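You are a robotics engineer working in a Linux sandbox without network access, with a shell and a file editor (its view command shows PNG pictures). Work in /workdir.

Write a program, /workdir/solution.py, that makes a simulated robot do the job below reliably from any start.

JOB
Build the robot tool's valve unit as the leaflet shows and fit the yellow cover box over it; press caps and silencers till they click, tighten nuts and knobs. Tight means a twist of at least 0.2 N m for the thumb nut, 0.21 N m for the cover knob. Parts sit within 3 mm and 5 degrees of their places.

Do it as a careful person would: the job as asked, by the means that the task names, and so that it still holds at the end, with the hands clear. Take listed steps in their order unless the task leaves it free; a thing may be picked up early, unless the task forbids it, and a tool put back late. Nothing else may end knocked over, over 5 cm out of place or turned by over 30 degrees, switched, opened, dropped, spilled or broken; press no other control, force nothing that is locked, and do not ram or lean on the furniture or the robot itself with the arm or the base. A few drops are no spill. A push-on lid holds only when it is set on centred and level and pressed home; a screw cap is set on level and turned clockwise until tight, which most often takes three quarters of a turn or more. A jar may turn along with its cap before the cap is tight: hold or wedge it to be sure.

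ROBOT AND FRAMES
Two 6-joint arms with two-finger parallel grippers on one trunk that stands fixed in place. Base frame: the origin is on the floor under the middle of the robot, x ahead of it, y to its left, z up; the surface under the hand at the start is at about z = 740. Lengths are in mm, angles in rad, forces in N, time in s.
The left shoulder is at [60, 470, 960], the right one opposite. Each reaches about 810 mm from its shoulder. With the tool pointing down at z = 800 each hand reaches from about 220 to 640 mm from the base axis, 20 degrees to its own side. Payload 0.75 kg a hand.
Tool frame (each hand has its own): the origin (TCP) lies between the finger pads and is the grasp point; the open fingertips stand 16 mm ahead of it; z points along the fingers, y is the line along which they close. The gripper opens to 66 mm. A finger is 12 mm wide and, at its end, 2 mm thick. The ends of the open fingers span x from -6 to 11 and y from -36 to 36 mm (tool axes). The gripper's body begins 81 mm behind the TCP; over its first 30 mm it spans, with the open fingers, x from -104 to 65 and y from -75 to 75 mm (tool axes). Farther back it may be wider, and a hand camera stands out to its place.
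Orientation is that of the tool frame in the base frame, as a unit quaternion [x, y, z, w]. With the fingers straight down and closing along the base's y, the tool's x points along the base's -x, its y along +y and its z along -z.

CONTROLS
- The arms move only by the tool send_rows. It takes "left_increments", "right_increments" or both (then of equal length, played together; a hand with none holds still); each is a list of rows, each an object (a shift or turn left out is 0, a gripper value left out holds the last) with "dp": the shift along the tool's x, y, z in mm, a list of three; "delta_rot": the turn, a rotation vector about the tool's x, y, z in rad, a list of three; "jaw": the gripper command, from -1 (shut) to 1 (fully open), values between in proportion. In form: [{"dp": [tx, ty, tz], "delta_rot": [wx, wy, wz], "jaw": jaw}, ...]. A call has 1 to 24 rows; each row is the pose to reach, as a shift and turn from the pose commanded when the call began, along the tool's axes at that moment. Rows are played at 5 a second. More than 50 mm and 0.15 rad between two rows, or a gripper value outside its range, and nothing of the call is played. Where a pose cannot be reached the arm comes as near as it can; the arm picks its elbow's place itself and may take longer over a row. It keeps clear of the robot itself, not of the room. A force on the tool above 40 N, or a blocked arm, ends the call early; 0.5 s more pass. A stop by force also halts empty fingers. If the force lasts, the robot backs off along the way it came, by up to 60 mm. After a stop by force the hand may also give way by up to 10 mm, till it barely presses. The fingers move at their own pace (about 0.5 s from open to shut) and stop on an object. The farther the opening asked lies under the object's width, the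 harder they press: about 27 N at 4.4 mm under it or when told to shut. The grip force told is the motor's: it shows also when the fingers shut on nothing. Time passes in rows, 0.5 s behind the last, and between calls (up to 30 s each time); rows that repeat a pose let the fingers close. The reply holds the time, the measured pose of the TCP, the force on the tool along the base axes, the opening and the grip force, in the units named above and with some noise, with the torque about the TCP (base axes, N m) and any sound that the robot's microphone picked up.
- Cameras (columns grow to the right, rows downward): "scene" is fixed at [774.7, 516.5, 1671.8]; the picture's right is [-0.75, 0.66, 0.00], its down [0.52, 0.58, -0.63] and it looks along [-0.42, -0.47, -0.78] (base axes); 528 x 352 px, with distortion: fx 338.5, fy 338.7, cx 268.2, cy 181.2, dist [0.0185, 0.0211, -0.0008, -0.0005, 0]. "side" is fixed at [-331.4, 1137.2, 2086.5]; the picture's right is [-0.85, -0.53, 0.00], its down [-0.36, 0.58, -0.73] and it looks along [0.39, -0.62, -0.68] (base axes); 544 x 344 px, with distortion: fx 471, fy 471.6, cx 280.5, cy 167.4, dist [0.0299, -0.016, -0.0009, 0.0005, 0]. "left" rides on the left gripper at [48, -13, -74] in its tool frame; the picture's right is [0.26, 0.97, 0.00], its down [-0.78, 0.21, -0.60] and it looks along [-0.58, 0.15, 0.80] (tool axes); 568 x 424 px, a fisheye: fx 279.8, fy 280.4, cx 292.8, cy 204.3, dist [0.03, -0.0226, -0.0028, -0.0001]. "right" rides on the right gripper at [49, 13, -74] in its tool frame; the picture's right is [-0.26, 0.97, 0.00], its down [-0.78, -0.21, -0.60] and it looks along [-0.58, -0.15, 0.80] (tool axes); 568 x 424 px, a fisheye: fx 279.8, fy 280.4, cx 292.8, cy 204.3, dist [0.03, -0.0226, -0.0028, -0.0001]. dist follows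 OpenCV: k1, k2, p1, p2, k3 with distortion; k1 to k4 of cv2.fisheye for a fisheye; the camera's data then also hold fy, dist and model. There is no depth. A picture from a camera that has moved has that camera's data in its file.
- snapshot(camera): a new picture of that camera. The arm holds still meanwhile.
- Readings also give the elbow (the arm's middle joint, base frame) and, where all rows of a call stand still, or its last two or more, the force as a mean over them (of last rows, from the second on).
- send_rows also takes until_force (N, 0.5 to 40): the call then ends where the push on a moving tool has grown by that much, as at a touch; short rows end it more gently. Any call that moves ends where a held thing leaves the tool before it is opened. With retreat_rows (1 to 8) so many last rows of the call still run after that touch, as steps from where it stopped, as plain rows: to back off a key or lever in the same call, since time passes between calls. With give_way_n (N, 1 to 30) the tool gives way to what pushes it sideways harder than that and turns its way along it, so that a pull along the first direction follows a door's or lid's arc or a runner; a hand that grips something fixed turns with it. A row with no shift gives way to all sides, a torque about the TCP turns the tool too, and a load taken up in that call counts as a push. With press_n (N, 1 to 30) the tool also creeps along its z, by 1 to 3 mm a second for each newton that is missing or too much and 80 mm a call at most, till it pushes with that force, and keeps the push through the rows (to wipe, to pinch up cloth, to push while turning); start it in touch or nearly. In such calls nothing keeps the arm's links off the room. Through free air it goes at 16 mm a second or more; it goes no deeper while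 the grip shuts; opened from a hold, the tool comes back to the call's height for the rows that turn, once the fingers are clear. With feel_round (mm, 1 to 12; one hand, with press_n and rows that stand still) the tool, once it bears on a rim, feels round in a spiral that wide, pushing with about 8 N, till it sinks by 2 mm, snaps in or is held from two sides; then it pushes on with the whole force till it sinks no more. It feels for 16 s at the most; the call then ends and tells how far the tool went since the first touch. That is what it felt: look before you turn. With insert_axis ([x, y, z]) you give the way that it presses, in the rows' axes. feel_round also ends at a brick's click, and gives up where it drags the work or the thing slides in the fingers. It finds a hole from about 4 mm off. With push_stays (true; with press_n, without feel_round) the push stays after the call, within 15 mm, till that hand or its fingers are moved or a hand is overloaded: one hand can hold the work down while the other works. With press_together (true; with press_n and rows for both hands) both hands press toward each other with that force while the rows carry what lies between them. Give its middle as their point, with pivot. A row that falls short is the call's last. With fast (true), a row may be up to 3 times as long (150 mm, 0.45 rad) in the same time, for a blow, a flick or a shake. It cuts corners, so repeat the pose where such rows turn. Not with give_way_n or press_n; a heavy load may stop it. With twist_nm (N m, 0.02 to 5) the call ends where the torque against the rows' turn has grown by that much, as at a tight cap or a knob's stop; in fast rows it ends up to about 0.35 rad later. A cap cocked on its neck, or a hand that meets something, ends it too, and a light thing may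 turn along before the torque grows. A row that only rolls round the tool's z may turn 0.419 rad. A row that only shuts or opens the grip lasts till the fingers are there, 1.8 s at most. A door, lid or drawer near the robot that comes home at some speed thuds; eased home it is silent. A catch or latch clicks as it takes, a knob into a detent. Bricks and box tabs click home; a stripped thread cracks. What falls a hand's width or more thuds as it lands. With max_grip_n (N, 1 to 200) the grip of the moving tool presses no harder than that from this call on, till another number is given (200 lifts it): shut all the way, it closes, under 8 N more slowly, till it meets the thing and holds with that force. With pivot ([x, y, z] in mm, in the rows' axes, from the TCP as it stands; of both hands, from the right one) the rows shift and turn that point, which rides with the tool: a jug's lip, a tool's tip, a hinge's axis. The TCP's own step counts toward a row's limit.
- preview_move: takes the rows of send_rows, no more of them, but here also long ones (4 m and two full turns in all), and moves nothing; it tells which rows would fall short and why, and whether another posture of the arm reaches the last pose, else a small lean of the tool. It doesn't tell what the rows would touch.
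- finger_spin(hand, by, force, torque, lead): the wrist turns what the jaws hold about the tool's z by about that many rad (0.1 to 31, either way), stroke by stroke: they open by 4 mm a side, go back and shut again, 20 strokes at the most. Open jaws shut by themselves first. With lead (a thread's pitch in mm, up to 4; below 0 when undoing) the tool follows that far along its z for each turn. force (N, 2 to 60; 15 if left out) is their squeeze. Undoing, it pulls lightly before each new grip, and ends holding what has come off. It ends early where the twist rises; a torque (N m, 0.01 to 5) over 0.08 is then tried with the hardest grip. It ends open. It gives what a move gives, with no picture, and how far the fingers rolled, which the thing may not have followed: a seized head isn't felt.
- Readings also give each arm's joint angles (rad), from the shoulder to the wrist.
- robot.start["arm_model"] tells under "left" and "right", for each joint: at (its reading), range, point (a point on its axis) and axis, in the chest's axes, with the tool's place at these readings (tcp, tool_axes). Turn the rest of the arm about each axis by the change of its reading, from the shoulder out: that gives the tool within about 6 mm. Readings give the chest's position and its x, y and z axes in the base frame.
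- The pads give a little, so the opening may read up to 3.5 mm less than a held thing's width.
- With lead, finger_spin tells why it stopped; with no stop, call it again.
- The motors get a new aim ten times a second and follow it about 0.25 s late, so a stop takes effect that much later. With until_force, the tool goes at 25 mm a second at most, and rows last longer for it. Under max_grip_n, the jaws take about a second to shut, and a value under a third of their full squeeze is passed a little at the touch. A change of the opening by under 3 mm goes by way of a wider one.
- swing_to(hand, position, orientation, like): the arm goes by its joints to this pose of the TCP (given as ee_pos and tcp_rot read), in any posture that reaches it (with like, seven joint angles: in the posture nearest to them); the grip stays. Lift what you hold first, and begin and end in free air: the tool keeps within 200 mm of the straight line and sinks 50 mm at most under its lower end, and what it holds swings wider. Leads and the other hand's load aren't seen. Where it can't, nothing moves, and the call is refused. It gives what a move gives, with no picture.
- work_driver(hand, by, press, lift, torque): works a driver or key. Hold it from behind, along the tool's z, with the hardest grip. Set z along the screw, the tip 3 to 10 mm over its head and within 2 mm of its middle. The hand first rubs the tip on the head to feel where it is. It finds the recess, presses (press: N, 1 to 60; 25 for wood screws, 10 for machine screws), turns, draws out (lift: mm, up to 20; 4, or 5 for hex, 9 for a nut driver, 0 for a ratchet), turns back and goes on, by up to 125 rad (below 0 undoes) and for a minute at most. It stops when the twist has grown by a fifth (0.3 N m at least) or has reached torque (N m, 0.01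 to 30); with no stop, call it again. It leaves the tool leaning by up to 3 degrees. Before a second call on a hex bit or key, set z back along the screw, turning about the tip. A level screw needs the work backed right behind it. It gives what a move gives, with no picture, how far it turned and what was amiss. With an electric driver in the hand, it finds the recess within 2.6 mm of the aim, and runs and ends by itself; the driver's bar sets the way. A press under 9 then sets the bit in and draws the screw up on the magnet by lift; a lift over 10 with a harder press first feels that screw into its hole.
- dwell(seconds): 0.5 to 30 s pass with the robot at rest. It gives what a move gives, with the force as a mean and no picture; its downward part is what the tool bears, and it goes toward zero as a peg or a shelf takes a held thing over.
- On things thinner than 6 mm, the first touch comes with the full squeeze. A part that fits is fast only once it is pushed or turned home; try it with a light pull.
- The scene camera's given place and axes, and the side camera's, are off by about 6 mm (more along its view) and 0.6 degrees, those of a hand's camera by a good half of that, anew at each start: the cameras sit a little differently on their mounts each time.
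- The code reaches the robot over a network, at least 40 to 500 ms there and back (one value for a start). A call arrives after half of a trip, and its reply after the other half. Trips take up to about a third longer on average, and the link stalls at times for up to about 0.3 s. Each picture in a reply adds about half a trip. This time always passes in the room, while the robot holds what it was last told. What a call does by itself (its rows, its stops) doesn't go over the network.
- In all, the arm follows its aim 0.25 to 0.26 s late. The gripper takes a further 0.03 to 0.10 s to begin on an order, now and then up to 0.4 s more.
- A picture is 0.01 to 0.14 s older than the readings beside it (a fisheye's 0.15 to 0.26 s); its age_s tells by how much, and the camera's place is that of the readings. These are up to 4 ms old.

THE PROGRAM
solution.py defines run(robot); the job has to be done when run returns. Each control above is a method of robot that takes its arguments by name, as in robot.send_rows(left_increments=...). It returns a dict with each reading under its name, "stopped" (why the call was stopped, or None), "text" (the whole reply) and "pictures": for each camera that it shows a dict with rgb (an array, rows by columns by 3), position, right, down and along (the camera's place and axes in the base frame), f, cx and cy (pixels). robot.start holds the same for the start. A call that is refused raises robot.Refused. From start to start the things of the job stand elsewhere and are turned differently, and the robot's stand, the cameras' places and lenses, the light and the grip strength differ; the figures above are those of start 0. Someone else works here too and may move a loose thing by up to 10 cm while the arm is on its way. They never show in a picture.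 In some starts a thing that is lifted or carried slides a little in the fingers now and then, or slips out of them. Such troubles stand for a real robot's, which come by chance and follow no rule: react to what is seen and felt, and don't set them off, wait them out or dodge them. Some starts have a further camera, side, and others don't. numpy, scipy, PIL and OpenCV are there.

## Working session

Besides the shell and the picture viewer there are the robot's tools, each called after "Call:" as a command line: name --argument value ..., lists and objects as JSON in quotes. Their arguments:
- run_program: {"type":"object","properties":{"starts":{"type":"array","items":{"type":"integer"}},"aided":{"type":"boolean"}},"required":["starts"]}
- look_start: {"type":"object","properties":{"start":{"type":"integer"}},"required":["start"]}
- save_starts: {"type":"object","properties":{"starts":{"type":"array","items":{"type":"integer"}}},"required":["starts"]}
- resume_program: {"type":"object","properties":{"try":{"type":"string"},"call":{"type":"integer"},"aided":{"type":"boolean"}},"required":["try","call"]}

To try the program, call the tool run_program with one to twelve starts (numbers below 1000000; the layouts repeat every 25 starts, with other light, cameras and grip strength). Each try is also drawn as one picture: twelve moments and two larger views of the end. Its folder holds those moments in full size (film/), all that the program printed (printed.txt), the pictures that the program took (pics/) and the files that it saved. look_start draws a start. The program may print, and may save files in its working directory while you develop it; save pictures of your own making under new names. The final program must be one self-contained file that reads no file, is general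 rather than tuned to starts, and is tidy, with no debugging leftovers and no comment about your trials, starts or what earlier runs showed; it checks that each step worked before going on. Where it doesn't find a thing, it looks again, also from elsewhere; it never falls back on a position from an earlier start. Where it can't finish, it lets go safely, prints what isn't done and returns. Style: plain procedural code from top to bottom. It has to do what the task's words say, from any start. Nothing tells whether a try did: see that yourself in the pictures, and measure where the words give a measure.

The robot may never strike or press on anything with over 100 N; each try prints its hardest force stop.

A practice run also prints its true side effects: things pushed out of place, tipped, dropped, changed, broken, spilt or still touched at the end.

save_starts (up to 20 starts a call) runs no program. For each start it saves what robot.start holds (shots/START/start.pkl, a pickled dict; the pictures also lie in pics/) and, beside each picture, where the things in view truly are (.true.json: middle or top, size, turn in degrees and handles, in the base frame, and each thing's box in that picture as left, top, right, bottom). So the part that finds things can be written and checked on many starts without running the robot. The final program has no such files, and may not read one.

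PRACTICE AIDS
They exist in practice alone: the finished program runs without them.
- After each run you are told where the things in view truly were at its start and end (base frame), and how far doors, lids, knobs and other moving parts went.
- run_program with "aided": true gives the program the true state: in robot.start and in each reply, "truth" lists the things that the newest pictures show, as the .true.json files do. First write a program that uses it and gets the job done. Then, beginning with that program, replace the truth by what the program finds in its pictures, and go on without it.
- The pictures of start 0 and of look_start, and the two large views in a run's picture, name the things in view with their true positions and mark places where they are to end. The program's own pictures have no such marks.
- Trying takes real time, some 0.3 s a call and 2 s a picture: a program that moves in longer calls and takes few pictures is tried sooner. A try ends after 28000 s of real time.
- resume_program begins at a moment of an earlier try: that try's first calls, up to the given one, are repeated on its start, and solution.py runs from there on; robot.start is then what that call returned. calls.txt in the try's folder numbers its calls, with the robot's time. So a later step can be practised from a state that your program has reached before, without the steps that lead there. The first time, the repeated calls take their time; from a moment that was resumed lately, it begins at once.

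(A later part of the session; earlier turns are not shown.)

```bash
cd /workdir && ls -la . src dev && wc -l src/*.py && cat src/a_head.py src/b_solids.py src/b_things.py src/c_colours.py
```

```text
.:
total 40
drwxr-xr-x  9 agent agent 4096 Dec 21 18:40 .
drwxr-xr-x 22 root  root  4096 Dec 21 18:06 ..
drwxr-xr-x  3 agent agent 4096 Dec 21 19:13 dev
drwxr-xr-x  2 agent agent 4096 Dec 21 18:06 pics
drwxr-xr-x 21 agent agent 4096 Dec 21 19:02 runs
drwxr-xr-x 27 agent agent 4096 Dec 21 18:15 shots
-rw-r--r--  1 agent agent 3395 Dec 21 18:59 solution.py
drwxr-xr-x  2 agent agent 4096 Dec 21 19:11 src
drwxr-xr-x  3 agent agent 4096 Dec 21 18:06 start0
drwxr-xr-x  2 agent agent 4096 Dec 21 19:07 tmp

dev:
total 124
drwxr-xr-x 3 agent agent 4096 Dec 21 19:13 .
drwxr-xr-x 9 agent agent 4096 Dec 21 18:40 ..
drwxr-xr-x 2 agent agent 4096 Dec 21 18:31 __pycache__
-rw-r--r-- 1 agent agent 2713 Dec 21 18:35 cam.py
-rw-r--r-- 1 agent agent 2658 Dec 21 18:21 lib.py
-rw-r--r-- 1 agent agent  593 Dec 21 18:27 t1.py
-rw-r--r-- 1 agent agent 1949 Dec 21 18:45 t10.py
-rw-r--r-- 1 agent agent 2109 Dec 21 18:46 t11.py
-rw-r--r-- 1 agent agent  732 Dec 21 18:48 t12.py
-rw-r--r-- 1 agent agent 1232 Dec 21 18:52 t13.py
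-rw-r--r-- 1 agent agent  812 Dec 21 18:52 t14.py
-rw-r--r-- 1 agent agent 1177 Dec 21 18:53 t15.py
-rw-r--r-- 1 agent agent  690 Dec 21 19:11 t16.py
-rw-r--r-- 1 agent agent  461 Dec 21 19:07 t17.py
-rw-r--r-- 1 agent agent 1012 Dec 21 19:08 t18.py
-rw-r--r-- 1 agent agent 1597 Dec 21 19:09 t19.py
-rw-r--r-- 1 agent agent 4516 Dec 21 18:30 t2.py
-rw-r--r-- 1 agent agent 4853 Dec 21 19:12 t20.py
-rw-r--r-- 1 agent agent  962 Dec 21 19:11 t21.py
-rw-r--r-- 1 agent agent 1038 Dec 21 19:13 t22.py
-rw-r--r-- 1 agent agent  810 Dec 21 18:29 t3.py
-rw-r--r-- 1 agent agent  478 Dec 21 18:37 t4.py
-rw-r--r-- 1 agent agent  738 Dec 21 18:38 t5.py
-rw-r--r-- 1 agent agent 1479 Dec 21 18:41 t6.py
-rw-r--r-- 1 agent agent 1974 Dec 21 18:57 t7.py
-rw-r--r-- 1 agent agent  576 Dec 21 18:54 t8.py
-rw-r--r-- 1 agent agent 2686 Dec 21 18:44 t9.py
-rw-r--r-- 1 agent agent 3727 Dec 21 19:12 vis.py
-rw-r--r-- 1 agent agent  145 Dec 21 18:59 vis_head.py

src:
total 60
drwxr-xr-x 2 agent agent  4096 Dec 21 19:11 .
drwxr-xr-x 9 agent agent  4096 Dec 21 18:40 ..
-rw-r--r-- 1 agent agent  1826 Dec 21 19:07 a_head.py
-rw-r--r-- 1 agent agent  2272 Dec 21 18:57 b_solids.py
-rw-r--r-- 1 agent agent  1787 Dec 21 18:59 b_things.py
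-rw-r--r-- 1 agent agent  1022 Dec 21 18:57 c_colours.py
-rw-r--r-- 1 agent agent 12716 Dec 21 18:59 d_vision.py
-rw-r--r-- 1 agent agent 11077 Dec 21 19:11 e_arm.py
-rw-r--r-- 1 agent agent  3457 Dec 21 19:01 g_survey.py
-rw-r--r-- 1 agent agent  1466 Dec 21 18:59 z_dev.py
   72 src/a_head.py
   45 src/b_solids.py
   34 src/b_things.py
   22 src/c_colours.py
  232 src/d_vision.py
  227 src/e_arm.py
   67 src/g_survey.py
   22 src/z_dev.py
  721 total
"""Builds the valve unit as the leaflet shows it and fits the cover over it.

Every part is modelled as a few convex solids. The hand cameras find parts, the
fixture and the part in the hand by fitting these models to the pictures, so each
move is made relative to what is seen. Lengths are in mm, angles in rad.
"""
import functools
import itertools

import cv2
import numpy as np
from scipy.spatial import ConvexHull
from scipy.spatial.transform import Rotation

cv2.setNumThreads(1)

TABLE_Z = 740.0
DEG = np.pi / 180
X, Y, Z = np.eye(3)


# ------------------------------------------------------------------ poses (4 x 4 matrices)

def pose(place=(0, 0, 0), turn=(0, 0, 0)):
    """A pose from a position and a rotation vector or matrix."""
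    turn = np.asarray(turn, float)
    frame = np.eye(4)
    frame[:3, :3] = turn if turn.ndim == 2 else cv2.Rodrigues(turn)[0]
    frame[:3, 3] = place
    return frame


def spin(axis, angle):
    return pose(turn=axis * angle)


def inverse(frame):
    return pose(-frame[:3, 3] @ frame[:3, :3], frame[:3, :3].T)


def carry(frame, points):
    return np.asarray(points, float) @ frame[:3, :3].T + frame[:3, 3]


def turn_of(frame):
    return Rotation.from_matrix(frame[:3, :3]).as_rotvec()


def shifted(frame, shift):
    return pose(frame[:3, 3] + shift, frame[:3, :3])


def turned(frame, turn, pivot):
    """The pose after a turn (rotation vector) about a point."""
    return pose(pivot, turn) @ pose(-np.asarray(pivot, float)) @ frame


def length(vector):
    return float(np.linalg.norm(vector))


def unit(vectors):
    return vectors / (np.linalg.norm(vectors, axis=-1, keepdims=True) + 1e-12)


def wrap(angle):
    return (angle + np.pi) % (2 * np.pi) - np.pi


def angle_between(one, other):
    return float(np.arccos(np.clip(unit(one) @ unit(other), -1, 1)))


# ------------------------------------------------------------------ models of the things

TABLE, BLACK, METAL, MIRROR, WHITE, RED, ORANGE, BRASS, GREEN, YELLOW, NAVY, BLUE, HOLE, OTHER = range(14)


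def solid(corners, paint, edged=True, creased=True, mark=False):
    """A convex solid with points along its edges. A mark is only painted on, as a hole is."""
    corners = np.asarray(corners, float)
    hull = ConvexHull(corners)
    _, first, face = np.unique(np.round(hull.equations, 3) + 0.0, axis=0, return_index=True, return_inverse=True)
    planes, face = hull.equations[first], face.ravel()
    samples = []
    for one, others in enumerate(hull.neighbors):
        for opposite, other in enumerate(others):
            if face[one] < face[other]:
                a, b = np.delete(hull.simplices[one], opposite)
                count = max(1, round(length(corners[a] - corners[b]) / 2.5))
                samples += [(a, b, face[one], face[other], (k + 0.5) / count) for k in range(count)]
    samples = np.array(samples)
    ends, faces, share = samples[:, :2].astype(int), samples[:, 2:4].astype(int), samples[:, 4:]
    way = corners[ends[:, 1]] - corners[ends[:, 0]]
    middle = (corners.min(0) + corners.max(0)) / 2
    return dict(corners=corners, planes=planes, paint=paint, edged=edged, mark=mark, middle=middle,
                radius=np.linalg.norm(corners - middle, axis=1).max(), faces=faces,
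                ends=ends, share=share,  # DEV
                points=corners[ends[:, 0]] + share * way, ways=unit(way),
                sharp=creased & ((planes[faces[:, 0], :3] * planes[faces[:, 1], :3]).sum(1) < 0.55))


def box(xs, ys, zs, paint, **more):
    return solid(list(itertools.product(xs, ys, zs)), paint, **more)


def lathe(profile, paint, at=(0, 0, 0), turn=(0, 0, 0), sides=20, **more):
    """A round solid from (radius, height) pairs."""
    angles = np.arange(sides) * 2 * np.pi / sides
    grow = 2 / (1 + np.cos(np.pi / sides))
    rings = [(grow * r * np.cos(a), grow * r * np.sin(a), z) for r, z in profile for a in angles]
    return solid(carry(pose(at, turn), rings), paint, **more)


def hole(radius, at, paint=HOLE, turn=(0, 0, 0)):
    return lathe([(radius, -0.02), (radius, 0.02)], paint, at, turn, sides=12, mark=True)


def fingers(width):
    """The two fingers in the tool frame, at an opening."""
    model = []
    for side in (1, -1):
        corners = [(-1.8, 0.3, 16), (8.2, 0.3, 16), (-1.8, 2.1, 16), (8.2, 2.1, 16),
                   (19.9, 4.4, -42), (19.9, 27, -42), (-27.4, 7.3, -57), (-27.4, 24, -57)]
        near, far = side * (width / 2 + 4), side * (width / 2 + 26)
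        model += [solid([(x, side * (y + width / 2), z) for x, y, z in corners], BLACK, creased=False),
                  lathe([(12, near), (12, far)], BLACK, (20, 0, -53), -X * np.pi / 2, sides=10, edged=False),
                  box((-29, 26), (near, far), (-85, -55), BLACK, edged=False)]
    return model


def fixture_model():
    """The base with the manifold, from the middle of its foot; the hoses are on the -x side."""
    model = [box((-102, 101.6), (-134.2, 134.2), (0, 9.4), NAVY),
             box((-54, 83.6), (-108.9, 108.9), (9.4, 26.1), METAL),
             box((-35.3, 65.9), (-86.6, 86.6), (26.1, DECK), BLUE)]
    for side in (1, -1):
        model += [hole(3.35, (x, side * y, DECK)) for x in (-16.6, 15.4) for y in (16, 48)]
        model += [hole(3.95, (50.1, side * 32, DECK)),
                  lathe([(2.8, DECK), (2.8, 89.8)], METAL, (-16.5, side * 75.8, 0), sides=10),
                  lathe([(3.8, 26.1), (3.8, 125.2)], METAL, (42.3, side * 94.8, 0), sides=10)]
        model += [lathe([(5.1, 9.4), (5.1, 11.4)], WHITE, (x, side * 126, 0), sides=10) for x in (-92, 92.3)]
    for y in (-24, 0, 24):
        model += [lathe([(3.7, -89), (3.7, -50)], RED, (0, y, 36.7), Y * np.pi / 2, sides=8),
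                  lathe([(5, -50), (5, -35.3)], BRASS, (0, y, 36.7), Y * np.pi / 2, sides=6, edged=False)]
    return model


DECK = 45.6
FIXTURE = fixture_model()

# Colours relative to the table's: paint, weight, middle and spread of (brightness, redness, blueness).
COLOURS = [
    (TABLE, 0.8, (0.0, 0.0, 0.0), (0.2, 0.015, 0.015)),
    (TABLE, 0.2, (-0.4, 0.0, 0.0), (0.2, 0.02, 0.02)),
    (BLACK, 1.0, (-1.1, 0.05, 0.05), (0.35, 0.04, 0.04)),
    (METAL, 1.0, (0.1, 0.06, 0.05), (0.35, 0.035, 0.035)),
    (MIRROR, 1.0, (-0.3, 0.02, 0.02), (0.35, 0.035, 0.035)),
    (WHITE, 1.0, (0.5, 0.08, 0.03), (0.15, 0.035, 0.035)),
    (RED, 1.0, (-0.2, 1.0, 0.05), (0.25, 0.25, 0.06)),
    (ORANGE, 1.0, (-0.1, 0.5, -0.25), (0.3, 0.1, 0.07)),
    (BRASS, 1.0, (-0.2, 0.3, -0.45), (0.4, 0.1, 0.12)),
    (GREEN, 1.0, (-0.4, -0.4, -0.3), (0.3, 0.12, 0.1)),
    (YELLOW, 1.0, (0.1, 0.2, -0.75), (0.3, 0.08, 0.15)),
    (NAVY, 1.0, (-0.4, -0.05, 0.8), (0.3, 0.08, 0.25)),
    (BLUE, 1.0, (0.0, -0.35, 0.5), (0.3, 0.1, 0.15)),
    (HOLE, 1.0, (-1.3, -0.1, 0.4), (0.4, 0.1, 0.2)),
]
COLOUR_CELLS = 80
COLOUR_LOW = np.float32([-2.6, -0.75, -1.1])
COLOUR_STEP = np.float32([0.047, 0.027, 0.03])
```

```bash
cd /workdir && cat src/d_vision.py
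```

```text
# ------------------------------------------------------------------ pictures

def project(view, points):
    """Pixels of points in the base frame."""
    local = (points - view["pose"][:3, 3]) @ view["pose"][:3, :3]
    k = view["dist"]
    off = np.hypot(local[..., 0], local[..., 1]) + 1e-9
    angle = np.arctan2(off, local[..., 2])
    if view["model"] == "fisheye":
        square = np.minimum(angle, 1.3) ** 2
        bent = angle * (1 + square * (k[0] + square * (k[1] + square * (k[2] + square * k[3]))))
    else:
        flat = np.tan(np.minimum(angle, 1.2))
        bent = flat * (1 + flat ** 2 * (k[0] + flat ** 2 * k[1]))
    return local[..., :2] * (bent / off)[..., None] * view["focal"] + view["centre"]


def rays(view, pixels):
    """Unit directions in the base frame through pixels of a hand camera."""
    flat = (pixels - view["centre"]) / view["focal"]
    k = view["dist"]
    bent = np.hypot(flat[..., 0], flat[..., 1]) + 1e-9
    angle = bent
    for _ in range(4):
        square = np.minimum(angle, 1.3) ** 2
        angle = bent / (1 + square * (k[0] + square * (k[1] + square * (k[2] + square * k[3]))))
    local = np.concatenate([flat * (np.sin(angle) / bent)[..., None], np.cos(angle)[..., None]], -1)
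    return local @ view["pose"][:3, :3].T


def on_level(view, pixels, z):
    """Where the rays through pixels meet a level plane."""
    way, eye = rays(view, pixels), view["pose"][:3, 3]
    return eye + way * ((z - eye[2]) / np.minimum(way[..., 2], -1e-3))[..., None]


def in_picture(view, pixels, margin=3):
    rows, columns = view["rgb"].shape[:2]
    return ((pixels > margin).all(-1) & (pixels < (columns - 1 - margin, rows - 1 - margin)).all(-1)
            & (np.linalg.norm(pixels - view["centre"], axis=-1) < 1.03 * view["focal"][0] - margin))


def colour_table():
    """The chance of each paint in every cell of a grid over brightness, redness and blueness."""
    axes = [low + step * np.arange(COLOUR_CELLS) for low, step in zip(COLOUR_LOW, COLOUR_STEP)]
    grid = np.stack(np.meshgrid(*axes, indexing="ij"), -1).reshape(-1, 3)
    density = np.full((len(grid), OTHER + 1), 1e-4, np.float32)
    density[:, OTHER] = 0.01
    for paint, weight, middle, spread in COLOURS:
        density[:, paint] += weight / np.prod(spread) * (1 + (((grid - middle) / spread) ** 2).sum(1) / 8) ** -5.5 / 12
    return density / density.sum(1, keepdims=True)


CHANCE = colour_table()
LIKENESS = np.sqrt(CHANCE / CHANCE.max(1, keepdims=True))
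LIKENESS[:, OTHER] = 0.7


def colour_features(rgb, table_colour):
    """Brightness, redness and blueness, all relative to the table's colour."""
    red, green, blue = np.moveaxis(rgb / np.float32(table_colour), -1, 0)
    mean = (red + green + blue) / 3
    return np.stack([np.log(mean + 0.05), (red - green) / (mean + 0.3), (blue - green) / (mean + 0.3)], -1)


def make_view(picture, camera_pose, former_table=None):
    """A picture with its lens, its pose, and the colour cell of every pixel."""
    view = dict(rgb=cv2.GaussianBlur(picture["rgb"].astype(np.float32), (0, 0), 0.6), pose=camera_pose,
                model=picture["model"], dist=picture["dist"], focal=np.array([picture["f"], picture["fy"]]),
                centre=np.array([picture["cx"], picture["cy"]]))
    pixels = np.mgrid[0:view["rgb"].shape[1]:5, 0:view["rgb"].shape[0]:5].reshape(2, -1).T
    colours = view["rgb"][pixels[:, 1], pixels[:, 0]] + 1
    tint = colours[:, [0, 2]] / colours[:, 1:2]
    usable = on_table(on_level(view, pixels, TABLE_Z)) & (colours[:, 1] > 62) & (colours[:, 1] < 245)
    if former_table is None:
        usable &= (abs(tint - (0.95, 0.92)) < 0.25).all(1)
        former_table = np.median(colours[usable], 0)
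    usable &= (abs(tint - former_table[[0, 2]] / former_table[1]) < 0.035).all(1)
    view["table"] = np.median(colours[usable], 0) if usable.sum() > 200 else former_table
    cell = np.clip(np.round((colour_features(view["rgb"], view["table"]) - COLOUR_LOW) / COLOUR_STEP),
                   0, COLOUR_CELLS - 1).astype(np.int32)
    view["cell"] = (cell[..., 0] * COLOUR_CELLS + cell[..., 1]) * COLOUR_CELLS + cell[..., 2]
    return view


def on_table(points):
    return (points[..., 0] > 180) & (points[..., 0] < 830) & (abs(points[..., 1]) < 680)


def cells_at(view, pixels):
    rows, columns = view["cell"].shape
    whole = np.round(pixels).astype(int)
    return view["cell"][np.clip(whole[..., 1], 0, rows - 1), np.clip(whole[..., 0], 0, columns - 1)]


def trace(view, scene, pixels):
    """What the pixels show of a scene, a list of (model, pose): depth, paint and index in the scene."""
    way, eye = rays(view, pixels), view["pose"][:3, 3]
    depth = np.full(len(way), np.inf)
    paint = np.where(on_table(on_level(view, pixels, TABLE_Z)), TABLE, OTHER)
    owner = np.full(len(way), -1)
    for index, (model, frame) in enumerate(scene):
        own_way, own_eye = way @ frame[:3, :3], (eye - frame[:3, 3]) @ frame[:3, :3]
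        for piece in model:
            to_middle = piece["middle"] - own_eye
            clear = to_middle @ to_middle - piece["radius"] ** 2
            near = np.nonzero(own_way @ to_middle > (np.sqrt(clear) if clear > 0 else -np.inf))[0]
            if len(near):
                slope = own_way[near] @ piece["planes"][:, :3].T + 1e-12
                reach = -(piece["planes"][:, :3] @ own_eye + piece["planes"][:, 3]) / slope
                entries = np.where(slope < 0, reach, -np.inf)
                enter = entries.max(1)
                hit = (enter < np.where(slope > 0, reach, np.inf).min(1)) & (enter > 0) & (enter < depth[near])
                depth[near[hit]], paint[near[hit]], owner[near[hit]] = enter[hit], piece["paint"], index
                if piece["paint"] == METAL:
                    upright = piece["planes"][entries[hit].argmax(1), :3] @ frame[2, :3] < 0.6
                    paint[near[hit][upright]] = MIRROR
    return depth, paint, owner


def outline(view, model, frame, around, spacing=3.0):
    """The model's edges that the picture should show, with the paints on their two sides."""
    eye = view["pose"][:3, 3]
    own_eye = (eye - frame[:3, 3]) @ frame[:3, :3]
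    points, ways = [np.zeros((0, 3))], [np.zeros((0, 3))]
    tags = [np.zeros((0, 2), int)]  # DEV
    for piece in model:
        if piece["edged"]:
            front = (piece["planes"][:, :3] @ own_eye + piece["planes"][:, 3] > 0)[piece["faces"]]
            shown = (front[:, 0] != front[:, 1]) | (front.all(1) & piece["sharp"])
            points.append(piece["points"][shown])
            ways.append(piece["ways"][shown])
            tags.append(np.c_[np.full(shown.sum(), [id(p) for p in model].index(id(piece))), np.nonzero(shown)[0]])  # DEV
    points, ways = np.concatenate(points), np.concatenate(ways)
    pixels = project(view, carry(frame, points))
    along = project(view, carry(frame, points + 0.2 * ways)) - pixels
    normals = unit(along)[:, ::-1] * (1, -1)
    steep = np.linalg.norm(along, axis=1) * np.linalg.norm(points - own_eye, axis=1) < 0.04 * view["focal"][0]
    keep = np.nonzero(in_picture(view, pixels) & ~steep)[0]
    keep = keep[np.unique(np.floor(pixels[keep] / spacing) @ (1, 1000), return_index=True)[1]]
    points, pixels, normals = points[keep], pixels[keep], normals[keep]
    sides = np.concatenate([pixels - 1.3 * normals, pixels + 1.3 * normals])
    depth, paint, owner = (each.reshape(2, -1) for each in trace(view, [(model, frame)] + around, sides))
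    distance = np.linalg.norm(points - own_eye, axis=1)
    seen = (depth.min(0) > 0.975 * distance - 1) & ((owner == 0) & (depth < 1.025 * distance + 1)).any(0)
    crease = (paint[0] == paint[1]) & (abs(np.minimum(depth[0], 1e4) - np.minimum(depth[1], 1e4)) < 0.05 * distance)
    seen &= ~crease | (paint[0] != BLACK)
    return dict(points=points[seen], normals=normals[seen], paints=paint.T[seen], crease=crease[seen],
                tags=np.concatenate(tags)[keep][seen],  # DEV
                )


def match_edges(view, edges, frame, reach):
    """For each edge point the likeliest step in the picture along its normal, and how clear that is."""
    pixels = project(view, carry(frame, edges["points"]))
    offsets = np.arange(-reach - 2.5, reach + 2.6, 0.5)
    line = pixels[:, None] + offsets[:, None] * edges["normals"][:, None]
    beside = edges["normals"][:, None, ::-1] * (1, -1)
    profile = sum(cv2.remap(view["rgb"], (line + k * beside).astype(np.float32), None, cv2.INTER_LINEAR)
                  for k in (-1, 0, 1)) / 3
    step = np.linalg.norm(profile[:, 2:] - profile[:, :-2], axis=2)[:, 3:-3]
    cells = cells_at(view, line)
    before = LIKENESS[cells[:, :-8], edges["paints"][:, :1]]
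    after = LIKENESS[cells[:, 8:], edges["paints"][:, 1:]]
    contrast = step / (profile[:, 4:-4].mean(2) + 40)
    merit = (contrast / (contrast + 0.08) * (0.15 + before) * (0.15 + after))[:, 1:-1]
    peak = (step[:, 1:-1] >= step[:, :-2]) & (step[:, 1:-1] > step[:, 2:]) & (contrast[:, 1:-1] > 0.02)
    best = np.argmax(merit * peak * np.exp(-0.7 * (offsets[5:-5] / reach) ** 2), 1)
    each = np.arange(len(best))
    low, top, high = (step[each, best + k] for k in range(3))
    offset = offsets[5:-5][best] + 0.25 * np.clip((high - low) / np.maximum(2 * top - low - high, 1e-6), -1, 1)
    return pixels + offset[:, None] * edges["normals"], np.minimum((merit * peak)[each, best] / 0.5, 1)


def leeway(frame, shift, turn):
    """How far a fit may stray: along and about the axes of a frame."""
    return dict(frame=frame, spread=np.concatenate([np.broadcast_to(shift, 3), np.broadcast_to(turn, 3)]))


def fit(view, model, frame, around, prior, reaches=(7, 3.5, 2), expected=None):
    """Moves a model's pose till its edges lie on those of the picture.

    Returns the pose, the share of the edges that were found, their number, and the pose's uncertainty.
    """
    axes, spread = prior["frame"], prior["spread"]
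    base = inverse(axes) @ (frame if expected is None else expected)
    start = inverse(axes) @ frame @ inverse(base)
    state = np.concatenate([start[:3, 3], turn_of(start)])
    nudges = np.diag([0.05] * 3 + [5e-4] * 3)
    result = dict(pose=frame, share=0.0, count=0, doubt=np.diag(spread ** 2))
    for reach in reaches:
        edges = outline(view, model, frame, around)
        if len(edges["points"]) < 6:
            return dict(result, share=0.0, count=0)
        target, clear = match_edges(view, edges, frame, reach)
        trust = clear * np.where(edges["crease"], 0.4, 1.0)
        for scale in np.geomspace(reach / 2, max(reach / 6, 0.5), 4):
            frames = np.array([axes @ pose(s[:3], s[3:]) @ base for s in np.vstack([state, state + nudges])])
            points = edges["points"] @ frames[:, :3, :3].transpose(0, 2, 1) + frames[:, None, :3, 3]
            miss = ((project(view, points) - target) * edges["normals"]).sum(-1)
            slope = (miss[1:] - miss[0]) / np.diag(nudges)[:, None]
            weight = trust / (1 + (miss[0] / scale) ** 2) ** 2 / (2.5 * scale) ** 2
            normal = (slope * weight) @ slope.T + np.diag(spread ** -2.0)
            state = state - np.linalg.solve(normal, slope @ (weight * miss[0]) + state / spread ** 2)
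        frame = axes @ pose(state[:3], state[3:]) @ base
        found = np.minimum(2 * clear, 1) * (abs(miss[0]) < 1.2)
        worth = np.where(edges["crease"], 0.3, 1.0)
        result = dict(pose=frame, share=float(found @ worth / worth.sum()), count=int(found.sum()),
                      doubt=np.linalg.inv(normal), strayed=length(state / spread))
        result.update(edges=edges, target=target, weight=weight, miss=miss[0], clear=clear)  # DEV
    return result


def best_shift(view, model, frame, around, reach):
    """The shift in the picture, up to reach pixels, at which the model's edges meet the right paints."""
    edges = outline(view, model, frame, around, spacing=4.0)
    use = np.nonzero(edges["paints"][:, 0] != edges["paints"][:, 1])[0]
    use = use[::1 + len(use) // 300]
    if len(use) < 6:
        return np.zeros(2), 0.0
    pixels, normals = project(view, carry(frame, edges["points"][use])), edges["normals"][use]
    best, score = np.zeros(2), 0.0
    for step, span in ((3, reach), (1, 3)):
        shifts = best + np.mgrid[-span:span + 1:step, -span:span + 1:step].reshape(2, -1).T
        gap = normals * (1 + 0.6 * step)
        scores = (LIKENESS[cells_at(view, pixels - gap + shifts[:, None]), edges["paints"][use, 0]]
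                  * LIKENESS[cells_at(view, pixels + gap + shifts[:, None]), edges["paints"][use, 1]]).mean(1)
        scores *= 1 - 0.1 * (shifts ** 2).sum(1) / reach ** 2
        best, score = shifts[np.argmax(scores)], float(scores.max())
    return best, score
```

```bash
cd /workdir && cat src/e_arm.py src/g_survey.py src/z_dev.py
```

```text
# ------------------------------------------------------------------ the arms' geometry and its calibration

HANDS = ("left", "right")
SHOULDER = dict(left=np.array([60.0, 470, 960]), right=np.array([60.0, -470, 960]))
UPPER_ARM, FOREARM, HAND_LENGTH = np.array([60.0, 0, 300]), 300.0, 199.7
JOINT_LOW = np.array([-2.6, -1.2, 0.36, -1.5, 0.12, -2.95])
JOINT_HIGH = np.array([2.6, 1.2217, 3.0, 1.5, 2.17, 2.95])
CALIBRATION_SPREAD = np.array([2.5 * DEG] * 6 + [2.5, 2.5, 4.5] + [0.35 * DEG] * 3)


def about(axis, angles):
    """Rotation matrices about the x (0), y (1) or z (2) axis."""
    one, two = (axis + 1) % 3, (axis + 2) % 3
    turns = np.zeros(np.shape(angles) + (3, 3))
    turns[..., axis, axis] = 1
    turns[..., one, one] = turns[..., two, two] = np.cos(angles)
    turns[..., two, one] = np.sin(angles)
    turns[..., one, two] = -turns[..., two, one]
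    return turns


def tool_at(hand, joints):
    upper = about(2, joints[..., 0]) @ about(1, joints[..., 1])
    fore = upper @ about(1, joints[..., 2])
    frames = np.zeros(joints.shape[:-1] + (4, 4))
    frames[..., :3, :3] = fore @ about(2, joints[..., 3]) @ about(1, joints[..., 4]) @ about(2, joints[..., 5])
    frames[..., :3, 3] = SHOULDER[hand] + upper @ UPPER_ARM + FOREARM * fore[..., 2] + HAND_LENGTH * frames[..., :3, 2]
    frames[..., 3, 3] = 1
    return frames


def joints_at(hand, frames):
    """The joint angles for tool poses; too far away, the elbow comes out straight."""
    wrist = frames[..., :3, 3] - HAND_LENGTH * frames[..., :3, 2] - SHOULDER[hand]
    upper, crook = length(UPPER_ARM), np.arctan2(UPPER_ARM[0], UPPER_ARM[2])
    bend = np.arccos(np.clip(((wrist ** 2).sum(-1) - upper ** 2 - FOREARM ** 2) / (2 * upper * FOREARM), -1, 1))
    swing = np.arctan2(wrist[..., 1], wrist[..., 0])
    lean = (np.arctan2(np.hypot(wrist[..., 0], wrist[..., 1]), wrist[..., 2])
            - np.arctan2(FOREARM * np.sin(bend), upper + FOREARM * np.cos(bend)))
    rest = np.swapaxes(about(2, swing) @ about(1, lean + bend), -1, -2) @ frames[..., :3, :3]
    return np.stack([swing, lean - crook, bend + crook, np.arctan2(rest[..., 1, 2], rest[..., 0, 2]),
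                     np.arccos(np.clip(rest[..., 2, 2], -1, 1)), np.arctan2(rest[..., 2, 1], -rest[..., 2, 0])], -1)


def slack(arm, frames):
    """By how many rad true tool poses keep off the nearest joint limit; below zero they are out of reach."""
    joints = joints_at(arm["hand"], frames) - arm["errors"][:6]
    return np.minimum(joints - JOINT_LOW, JOINT_HIGH - joints).min(-1)


def tool_of(arm):
    """Where the tool truly is."""
    return tool_at(arm["hand"], arm["joints"] + arm["errors"][:6])


def mount_of(arm, errors):
    return arm["mount"] @ pose(errors[6:9], errors[9:])


def camera_at(arm, joints):
    return tool_at(arm["hand"], joints + arm["errors"][:6]) @ mount_of(arm, arm["errors"])


def gaps(frames):
    """Shifts and small turns by which poses differ from no move."""
    skew = frames[..., :3, :3] - np.swapaxes(frames[..., :3, :3], -1, -2)
    return np.concatenate([frames[..., :3, 3], skew[..., [2, 0, 1], [1, 2, 0]] / 2], -1)


def sighting(found, view, centre, floor):
    """What a fit says of the camera's pose, with its weight; centre is where the fit's leeway was set."""
    blur = np.diag(np.repeat(floor, 3) ** 2)
    return dict(joints=view["joints"], seen=inverse(view["pose"]) @ found["pose"] @ centre, centre=centre,
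                weight=np.linalg.cholesky(np.linalg.inv(found["doubt"] + blur)))


def misfits(arm, errors, place):
    """For each of an arm's sightings, how badly it agrees with these errors and this place of the fixture."""
    mount = mount_of(arm, errors)
    rows = [gaps(inverse(sight["centre"]) @ mount @ sight["seen"]) @ sight["weight"] for sight in arm["finger_sights"]]
    if arm["sights"]:
        joints, seen, weight = (np.array([sight[key] for sight in arm["sights"]]) for key in ("joints", "seen", "weight"))
        fixture = pose((place[0], place[1], TABLE_Z), Z * place[2]) @ arm["sights"][0]["centre"]
        off = gaps(inverse(fixture) @ tool_at(arm["hand"], joints + errors[:6]) @ mount @ seen)
        rows += list(np.einsum("ni,nij->nj", off, weight))
    return np.reshape(rows, (-1, 6))


def calibrate(job):
    """Finds the joints' offsets, the cameras' mounts and the fixture's place from all sightings."""
    spread = np.concatenate([CALIBRATION_SPREAD, CALIBRATION_SPREAD, (40, 40, 0.12 * DEG)])
    expected = np.concatenate([np.zeros(24), job["fixture_guess"][:2], [0]])
    values = np.concatenate([job["left"]["errors"], job["right"]["errors"], job["fixture"][:2, 3], turn_of(job["fixture"])[2:]])
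    for tolerance in (1e3, 20, 5, 5):
        normal, pull = np.diag(spread ** -2.0), (values - expected) / spread ** 2
        for first, hand in zip((0, 12), HANDS):
            own = np.r_[first:first + 12, 24:27]
            tried = np.array([misfits(job[hand], each[:12], each[12:])
                              for each in np.vstack([values[own], values[own] + np.diag(spread[own] / 1000)])])
            weight = np.repeat(1 / (1 + (tried[0] ** 2).sum(1) / tolerance ** 2), 6)
            slope = (tried[1:] - tried[0]).reshape(15, -1) * 1000 / spread[own, None]
            normal[np.ix_(own, own)] += (slope * weight) @ slope.T
            pull[own] += slope @ (weight * tried[0].ravel())
        values = values - np.linalg.solve(normal, pull)
    job["left"]["errors"], job["right"]["errors"] = values[:12], values[12:24]
    job["fixture"] = pose((values[24], values[25], TABLE_Z), Z * values[26])


# ------------------------------------------------------------------ moving

OPEN = 66.0
DOWN = np.diag([-1.0, 1, -1])


def tool_pose(place, yaw=0.0, tilt=0.0, lean=0.0):
    """Fingers down, turned about the vertical, then tilted towards the way the camera faces and leant aside."""
    return pose(place, about(2, yaw) @ about(1, -tilt) @ about(0, lean) @ DOWN)


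def read_pose(reply, hand):
    return pose(reply[hand + "_ee_pos"], Rotation.from_quat(reply[hand + "_tcp_rot"]).as_matrix())


def camera_pose(picture):
    axes = np.array([picture["right"], picture["down"], picture["along"]]).T
    return pose(picture["position"], Rotation.from_matrix(axes).as_matrix())


def new_arm(start, hand):
    read = read_pose(start, hand)
    return dict(hand=hand, joints=joints_at(hand, read), wound=np.zeros(6), errors=np.zeros(12), opening=OPEN,
                width=OPEN, mount=inverse(read) @ camera_pose(start["pictures"][hand]), sights=[], finger_sights=[],
                held=None, table=None)


def joint_play(joints):
    """How far the command has to lead each joint before its friction yields."""
    load = 0.55 * np.sin(joints[1] + 0.2) + 0.45 * np.sin(joints[1] + joints[2])
    return np.array([2.6, 3.5 + 11.5 * max(load, 0.2), 8.0, 3.3, 3.6, 3.2]) / 1000


def note(job, reply):
    for hand in HANDS:
        job[hand].update(joints=joints_at(hand, read_pose(reply, hand)), width=reply[hand + "_width"])
    return reply


def play(job, arm, path, opening=None, **options):
    """Sends the tool along true poses, leading each joint by its play so that it keeps to them."""
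    hand, reply = arm["hand"], None
    arm["opening"] = arm["opening"] if opening is None else opening
    for first in range(0, len(path), 24):
        back = inverse(tool_at(hand, arm["joints"] + arm["wound"]))
        rows, former, wound = [], arm["joints"], arm["wound"]
        for joints in joints_at(hand, np.array(path[first:first + 24])) - arm["errors"][:6]:
            wound = np.clip(wound + 15 * (joints - former), -joint_play(joints), joint_play(joints))
            step, former = back @ tool_at(hand, joints + wound), joints
            rows.append(dict(dp=step[:3, 3].tolist(), delta_rot=turn_of(step).tolist(), jaw=2 * arm["opening"] / OPEN - 1))
        reply = note(job, job["robot"].send_rows(**{hand + "_increments": rows}, **options))
        arm["wound"] = np.clip(former + wound - arm["joints"], -joint_play(former), joint_play(former))
        trace_call(job, arm, path[min(first + 23, len(path) - 1)], reply, options)  # DEV
        if reply["stopped"]:
            break
    return reply


def heading(arm, frame):
    """A tool pose as its lean from the vertical and its roll against the way from the shoulder."""
    lean = unit(np.cross(-Z, frame[:3, 2])) * angle_between(-Z, frame[:3, 2])
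    level = pose(turn=-lean) @ frame
    out = frame[:3, 3] - HAND_LENGTH * frame[:3, 2] - SHOULDER[arm["hand"]]
    return np.append(lean, wrap(np.arctan2(-level[1, 0], -level[0, 0]) - np.arctan2(out[1], out[0])))


def between(arm, start, goal, pace=32.0):
    """Poses on the straight way to a goal, never rolling the wrist through its stop."""
    first, last = heading(arm, start), heading(arm, goal)
    for count in itertools.count(int(max(length(goal[:3, 3] - start[:3, 3]) / pace, length(last - first) / 0.16)) + 1):
        path = [start]
        for share in np.arange(1, count + 1) / count:
            place, way = start[:3, 3] + share * (goal[:3, 3] - start[:3, 3]), first + share * (last - first)
            leant = pose(turn=way[:3])
            out = place + HAND_LENGTH * leant[:3, 2] - SHOULDER[arm["hand"]]
            path.append(shifted(leant @ tool_pose((0, 0, 0), way[3] + np.arctan2(out[1], out[0])), place))
        turns = np.array(path)[:, :3, :3]
        if (turns[1:] * turns[:-1]).sum((1, 2)).min() > 1 + 2 * np.cos(0.105):
            return path[1:]


def within_reach(arm, frame, margin=0.04):
    """The pose drawn in or pushed out as far as it takes to be reached."""
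    out = unit((frame[:3, 3] - SHOULDER[arm["hand"]]) * (1, 1, 0))
    shifts = sorted(range(-200, 120, 8), key=abs)
    frames = np.array([shifted(frame, out * shift) for shift in shifts])
    return frames[np.argmax(np.minimum(slack(arm, frames), margin))]


def settle(job, arm, goal, tolerance=0.8, tries=5):
    """Corrects the tool till it reads within a tolerance of the goal; returns what is left."""
    for _ in range(tries):
        if off_by(tool_of(arm), goal) < tolerance:
            break
        play(job, arm, between(arm, tool_of(arm), goal, 15))
    return off_by(tool_of(arm), goal)


def off_by(frame, goal):
    """The gap between two poses in mm, with height and turn counting less."""
    gap = frame[:3, 3] - goal[:3, 3]
    return length(np.concatenate([gap * (1, 1, 0.5), 35 * turn_of(inverse(goal) @ frame)]))


def look(job, arm):
    """A new picture of a hand's camera, placed by the calibration."""
    picture = job["robot"].snapshot(camera=arm["hand"])["pictures"][arm["hand"]]
    joints = joints_at(arm["hand"], camera_pose(picture) @ inverse(arm["mount"]))
    view = make_view(picture, camera_at(arm, joints), arm["table"])
    view.update(joints=joints, hand=arm["hand"], width=arm["width"])
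    arm["table"] = view["table"]
    trace_picture(job, arm, picture, view)  # DEV
    return view


def own_fingers(job, view):
    arm = job[view["hand"]]
    return fingers(round(view["width"])), view["pose"] @ inverse(mount_of(arm, arm["errors"]))

# ------------------------------------------------------------------ finding the fixture

FIXTURE_CENTRE = pose((0, 0, 45))


def guess_fixture(picture):
    """The fixture's rough place from the blue patch in a fixed camera's picture, or None."""
    view = dict(pose=camera_pose(picture), model=picture["model"], dist=picture["dist"],
                focal=np.array([picture["f"], picture["fy"]]), centre=np.array([picture["cx"], picture["cy"]]))
    grid = np.moveaxis(np.mgrid[200:700:4, -450:450:4, 760:761], 0, -1)[:, :, 0].astype(float)
    colours = cv2.remap(picture["rgb"], project(view, grid).astype(np.float32), None, cv2.INTER_LINEAR).astype(float)
    blue = (colours[..., 2] > 1.25 * colours[..., 0]) & (colours[..., 2] > 1.1 * colours[..., 1]) & (colours[..., 2] > 40)
    cover = cv2.blur(blue.astype(np.float32), (51, 67), borderType=cv2.BORDER_CONSTANT)
    return grid[cover > 0.97 * cover.max()].mean(0) if cover.max() > 0.15 else None


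def fit_roughly(view, model, frame, around, centre, prior, reach):
    """Like fit, for a model that may lie many pixels off."""
    shift, _ = best_shift(view, model, frame, around, reach)
    pixel = project(view, carry(frame, centre))
    aimed = turned(frame, np.cross(rays(view, pixel), rays(view, pixel + shift)), view["pose"][:3, 3])
    return fit(view, model, aimed, around, prior, (12, 7, 3.5, 2), frame)


def sight_fingers(job, view):
    """Learns how the camera sits on the hand from the fingers' outlines."""
    arm = job[view["hand"]]
    model, tool = own_fingers(job, view)
    centre = pose(carry(inverse(tool), view["pose"][:3, 3]))
    prior = leeway(tool @ centre, 4.0, 0.5 * DEG)
    best = dict(share=0.0)
    for start in itertools.product((0, -3, 3), (0,), (0, -3, 3)):
        found = fit_roughly(view, model, tool @ pose(start), [], (0, 0, -15), prior, 24)
        best = max(best, found, key=lambda each: each["share"])
        if best["share"] > 0.75:
            break
    say("fingers", best["share"], best["count"], gaps(inverse(tool @ centre) @ best["pose"] @ centre))  # DEV
    if best["share"] > 0.6:
        arm["finger_sights"].append(sighting(best, view, centre, (0.5, 0.15 * DEG)))


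def sight_fixture(job, view):
    """Adds the fixture, as this picture shows it, to the calibration; returns whether it was found."""
    arm = job[view["hand"]]
    found = fit_roughly(view, FIXTURE, job["fixture"], [own_fingers(job, view)], (0, 0, 30),
                        leeway(job["fixture"] @ FIXTURE_CENTRE, 25, 4 * DEG), 21 if arm["sights"] else 54)
    say("fixture", found["share"], found["count"], gaps(inverse(job["fixture"] @ FIXTURE_CENTRE) @ found["pose"] @ FIXTURE_CENTRE) / [1, 1, 1, DEG, DEG, DEG])  # DEV
    if found["share"] < 0.55 or found["count"] < 200:
        return False
    arm["sights"].append(sighting(found, view, FIXTURE_CENTRE, (0.25, 0.05 * DEG)))
    calibrate(job)
    return True


def aimed_at(arm, target, distance, yaw, tilt, slant=0.3):
    """The tool pose that shows a point at a distance, slant rad from the tool's z, in the clear above the fingers."""
    turn = tool_pose((0, 0, 0), yaw, tilt)
    eye = arm["mount"][:3, 3]
    way = Z * np.cos(slant) - unit(eye * (1, 1, 0)) * np.sin(slant)
    return shifted(turn, target - carry(turn, eye + distance * way))


def bearing(arm, point):
    """The direction from the shoulder to a point."""
    out = point - SHOULDER[arm["hand"]]
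    return np.arctan2(out[1], out[0])
import os,pickle,time,sys
LOG=[]; _log=None
def say(*a):
    global _log
    if _log is None: _log=open('trace.txt','w'); np.set_printoptions(precision=2,suppress=True,linewidth=200)
    print(*a,file=_log,flush=True)
def extra(r):
    keys=('time_s','left_','right_','chest','left joints','right joints')
    return ' | '.join(l for l in r['text'].split('\n') if l.strip() and not l.startswith(keys))
def trace_call(job,arm,goal,reply,options):
    job['calls']=job.get('calls',0)+1; h=arm['hand']; T=tool_of(arm)
    say('  #%d t=%.0f %s'%(job['calls'],reply['time_s'],h[0]),T[:3,3].round(1),'off',(T[:3,3]-goal[:3,3]).round(1),'%.1f deg'%(length(turn_of(inverse(goal)@T))/DEG),'F',np.round(reply[h+'_contact_force']),'w',reply[h+'_width'],'g',reply[h+'_finger_force'],options or '',reply['stopped'] or '',extra(reply))
def trace_picture(job,arm,picture,view):
    job['calls']=job.get('calls',0)+1; n=job['npic']=job.get('npic',-1)+1; view['n']=n
    os.makedirs('v',exist_ok=True)
    keep={k:v for k,v in job.items() if k not in('robot','views','heights')}
    pickle.dump(dict(picture=picture,joints=view['joints'],hand=arm['hand'],width=arm['width'],pose=view['pose'],job=strip(keep)),open('v/%03d.pkl'%n,'wb'))
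    say('  #%d picture %d %s'%(job['calls'],n,arm['hand']))
def strip(x):
    if isinstance(x,dict): return {k:strip(v) for k,v in x.items() if k not in('model','edges','view')}
    if isinstance(x,list): return [strip(v) for v in x]
    return x
```

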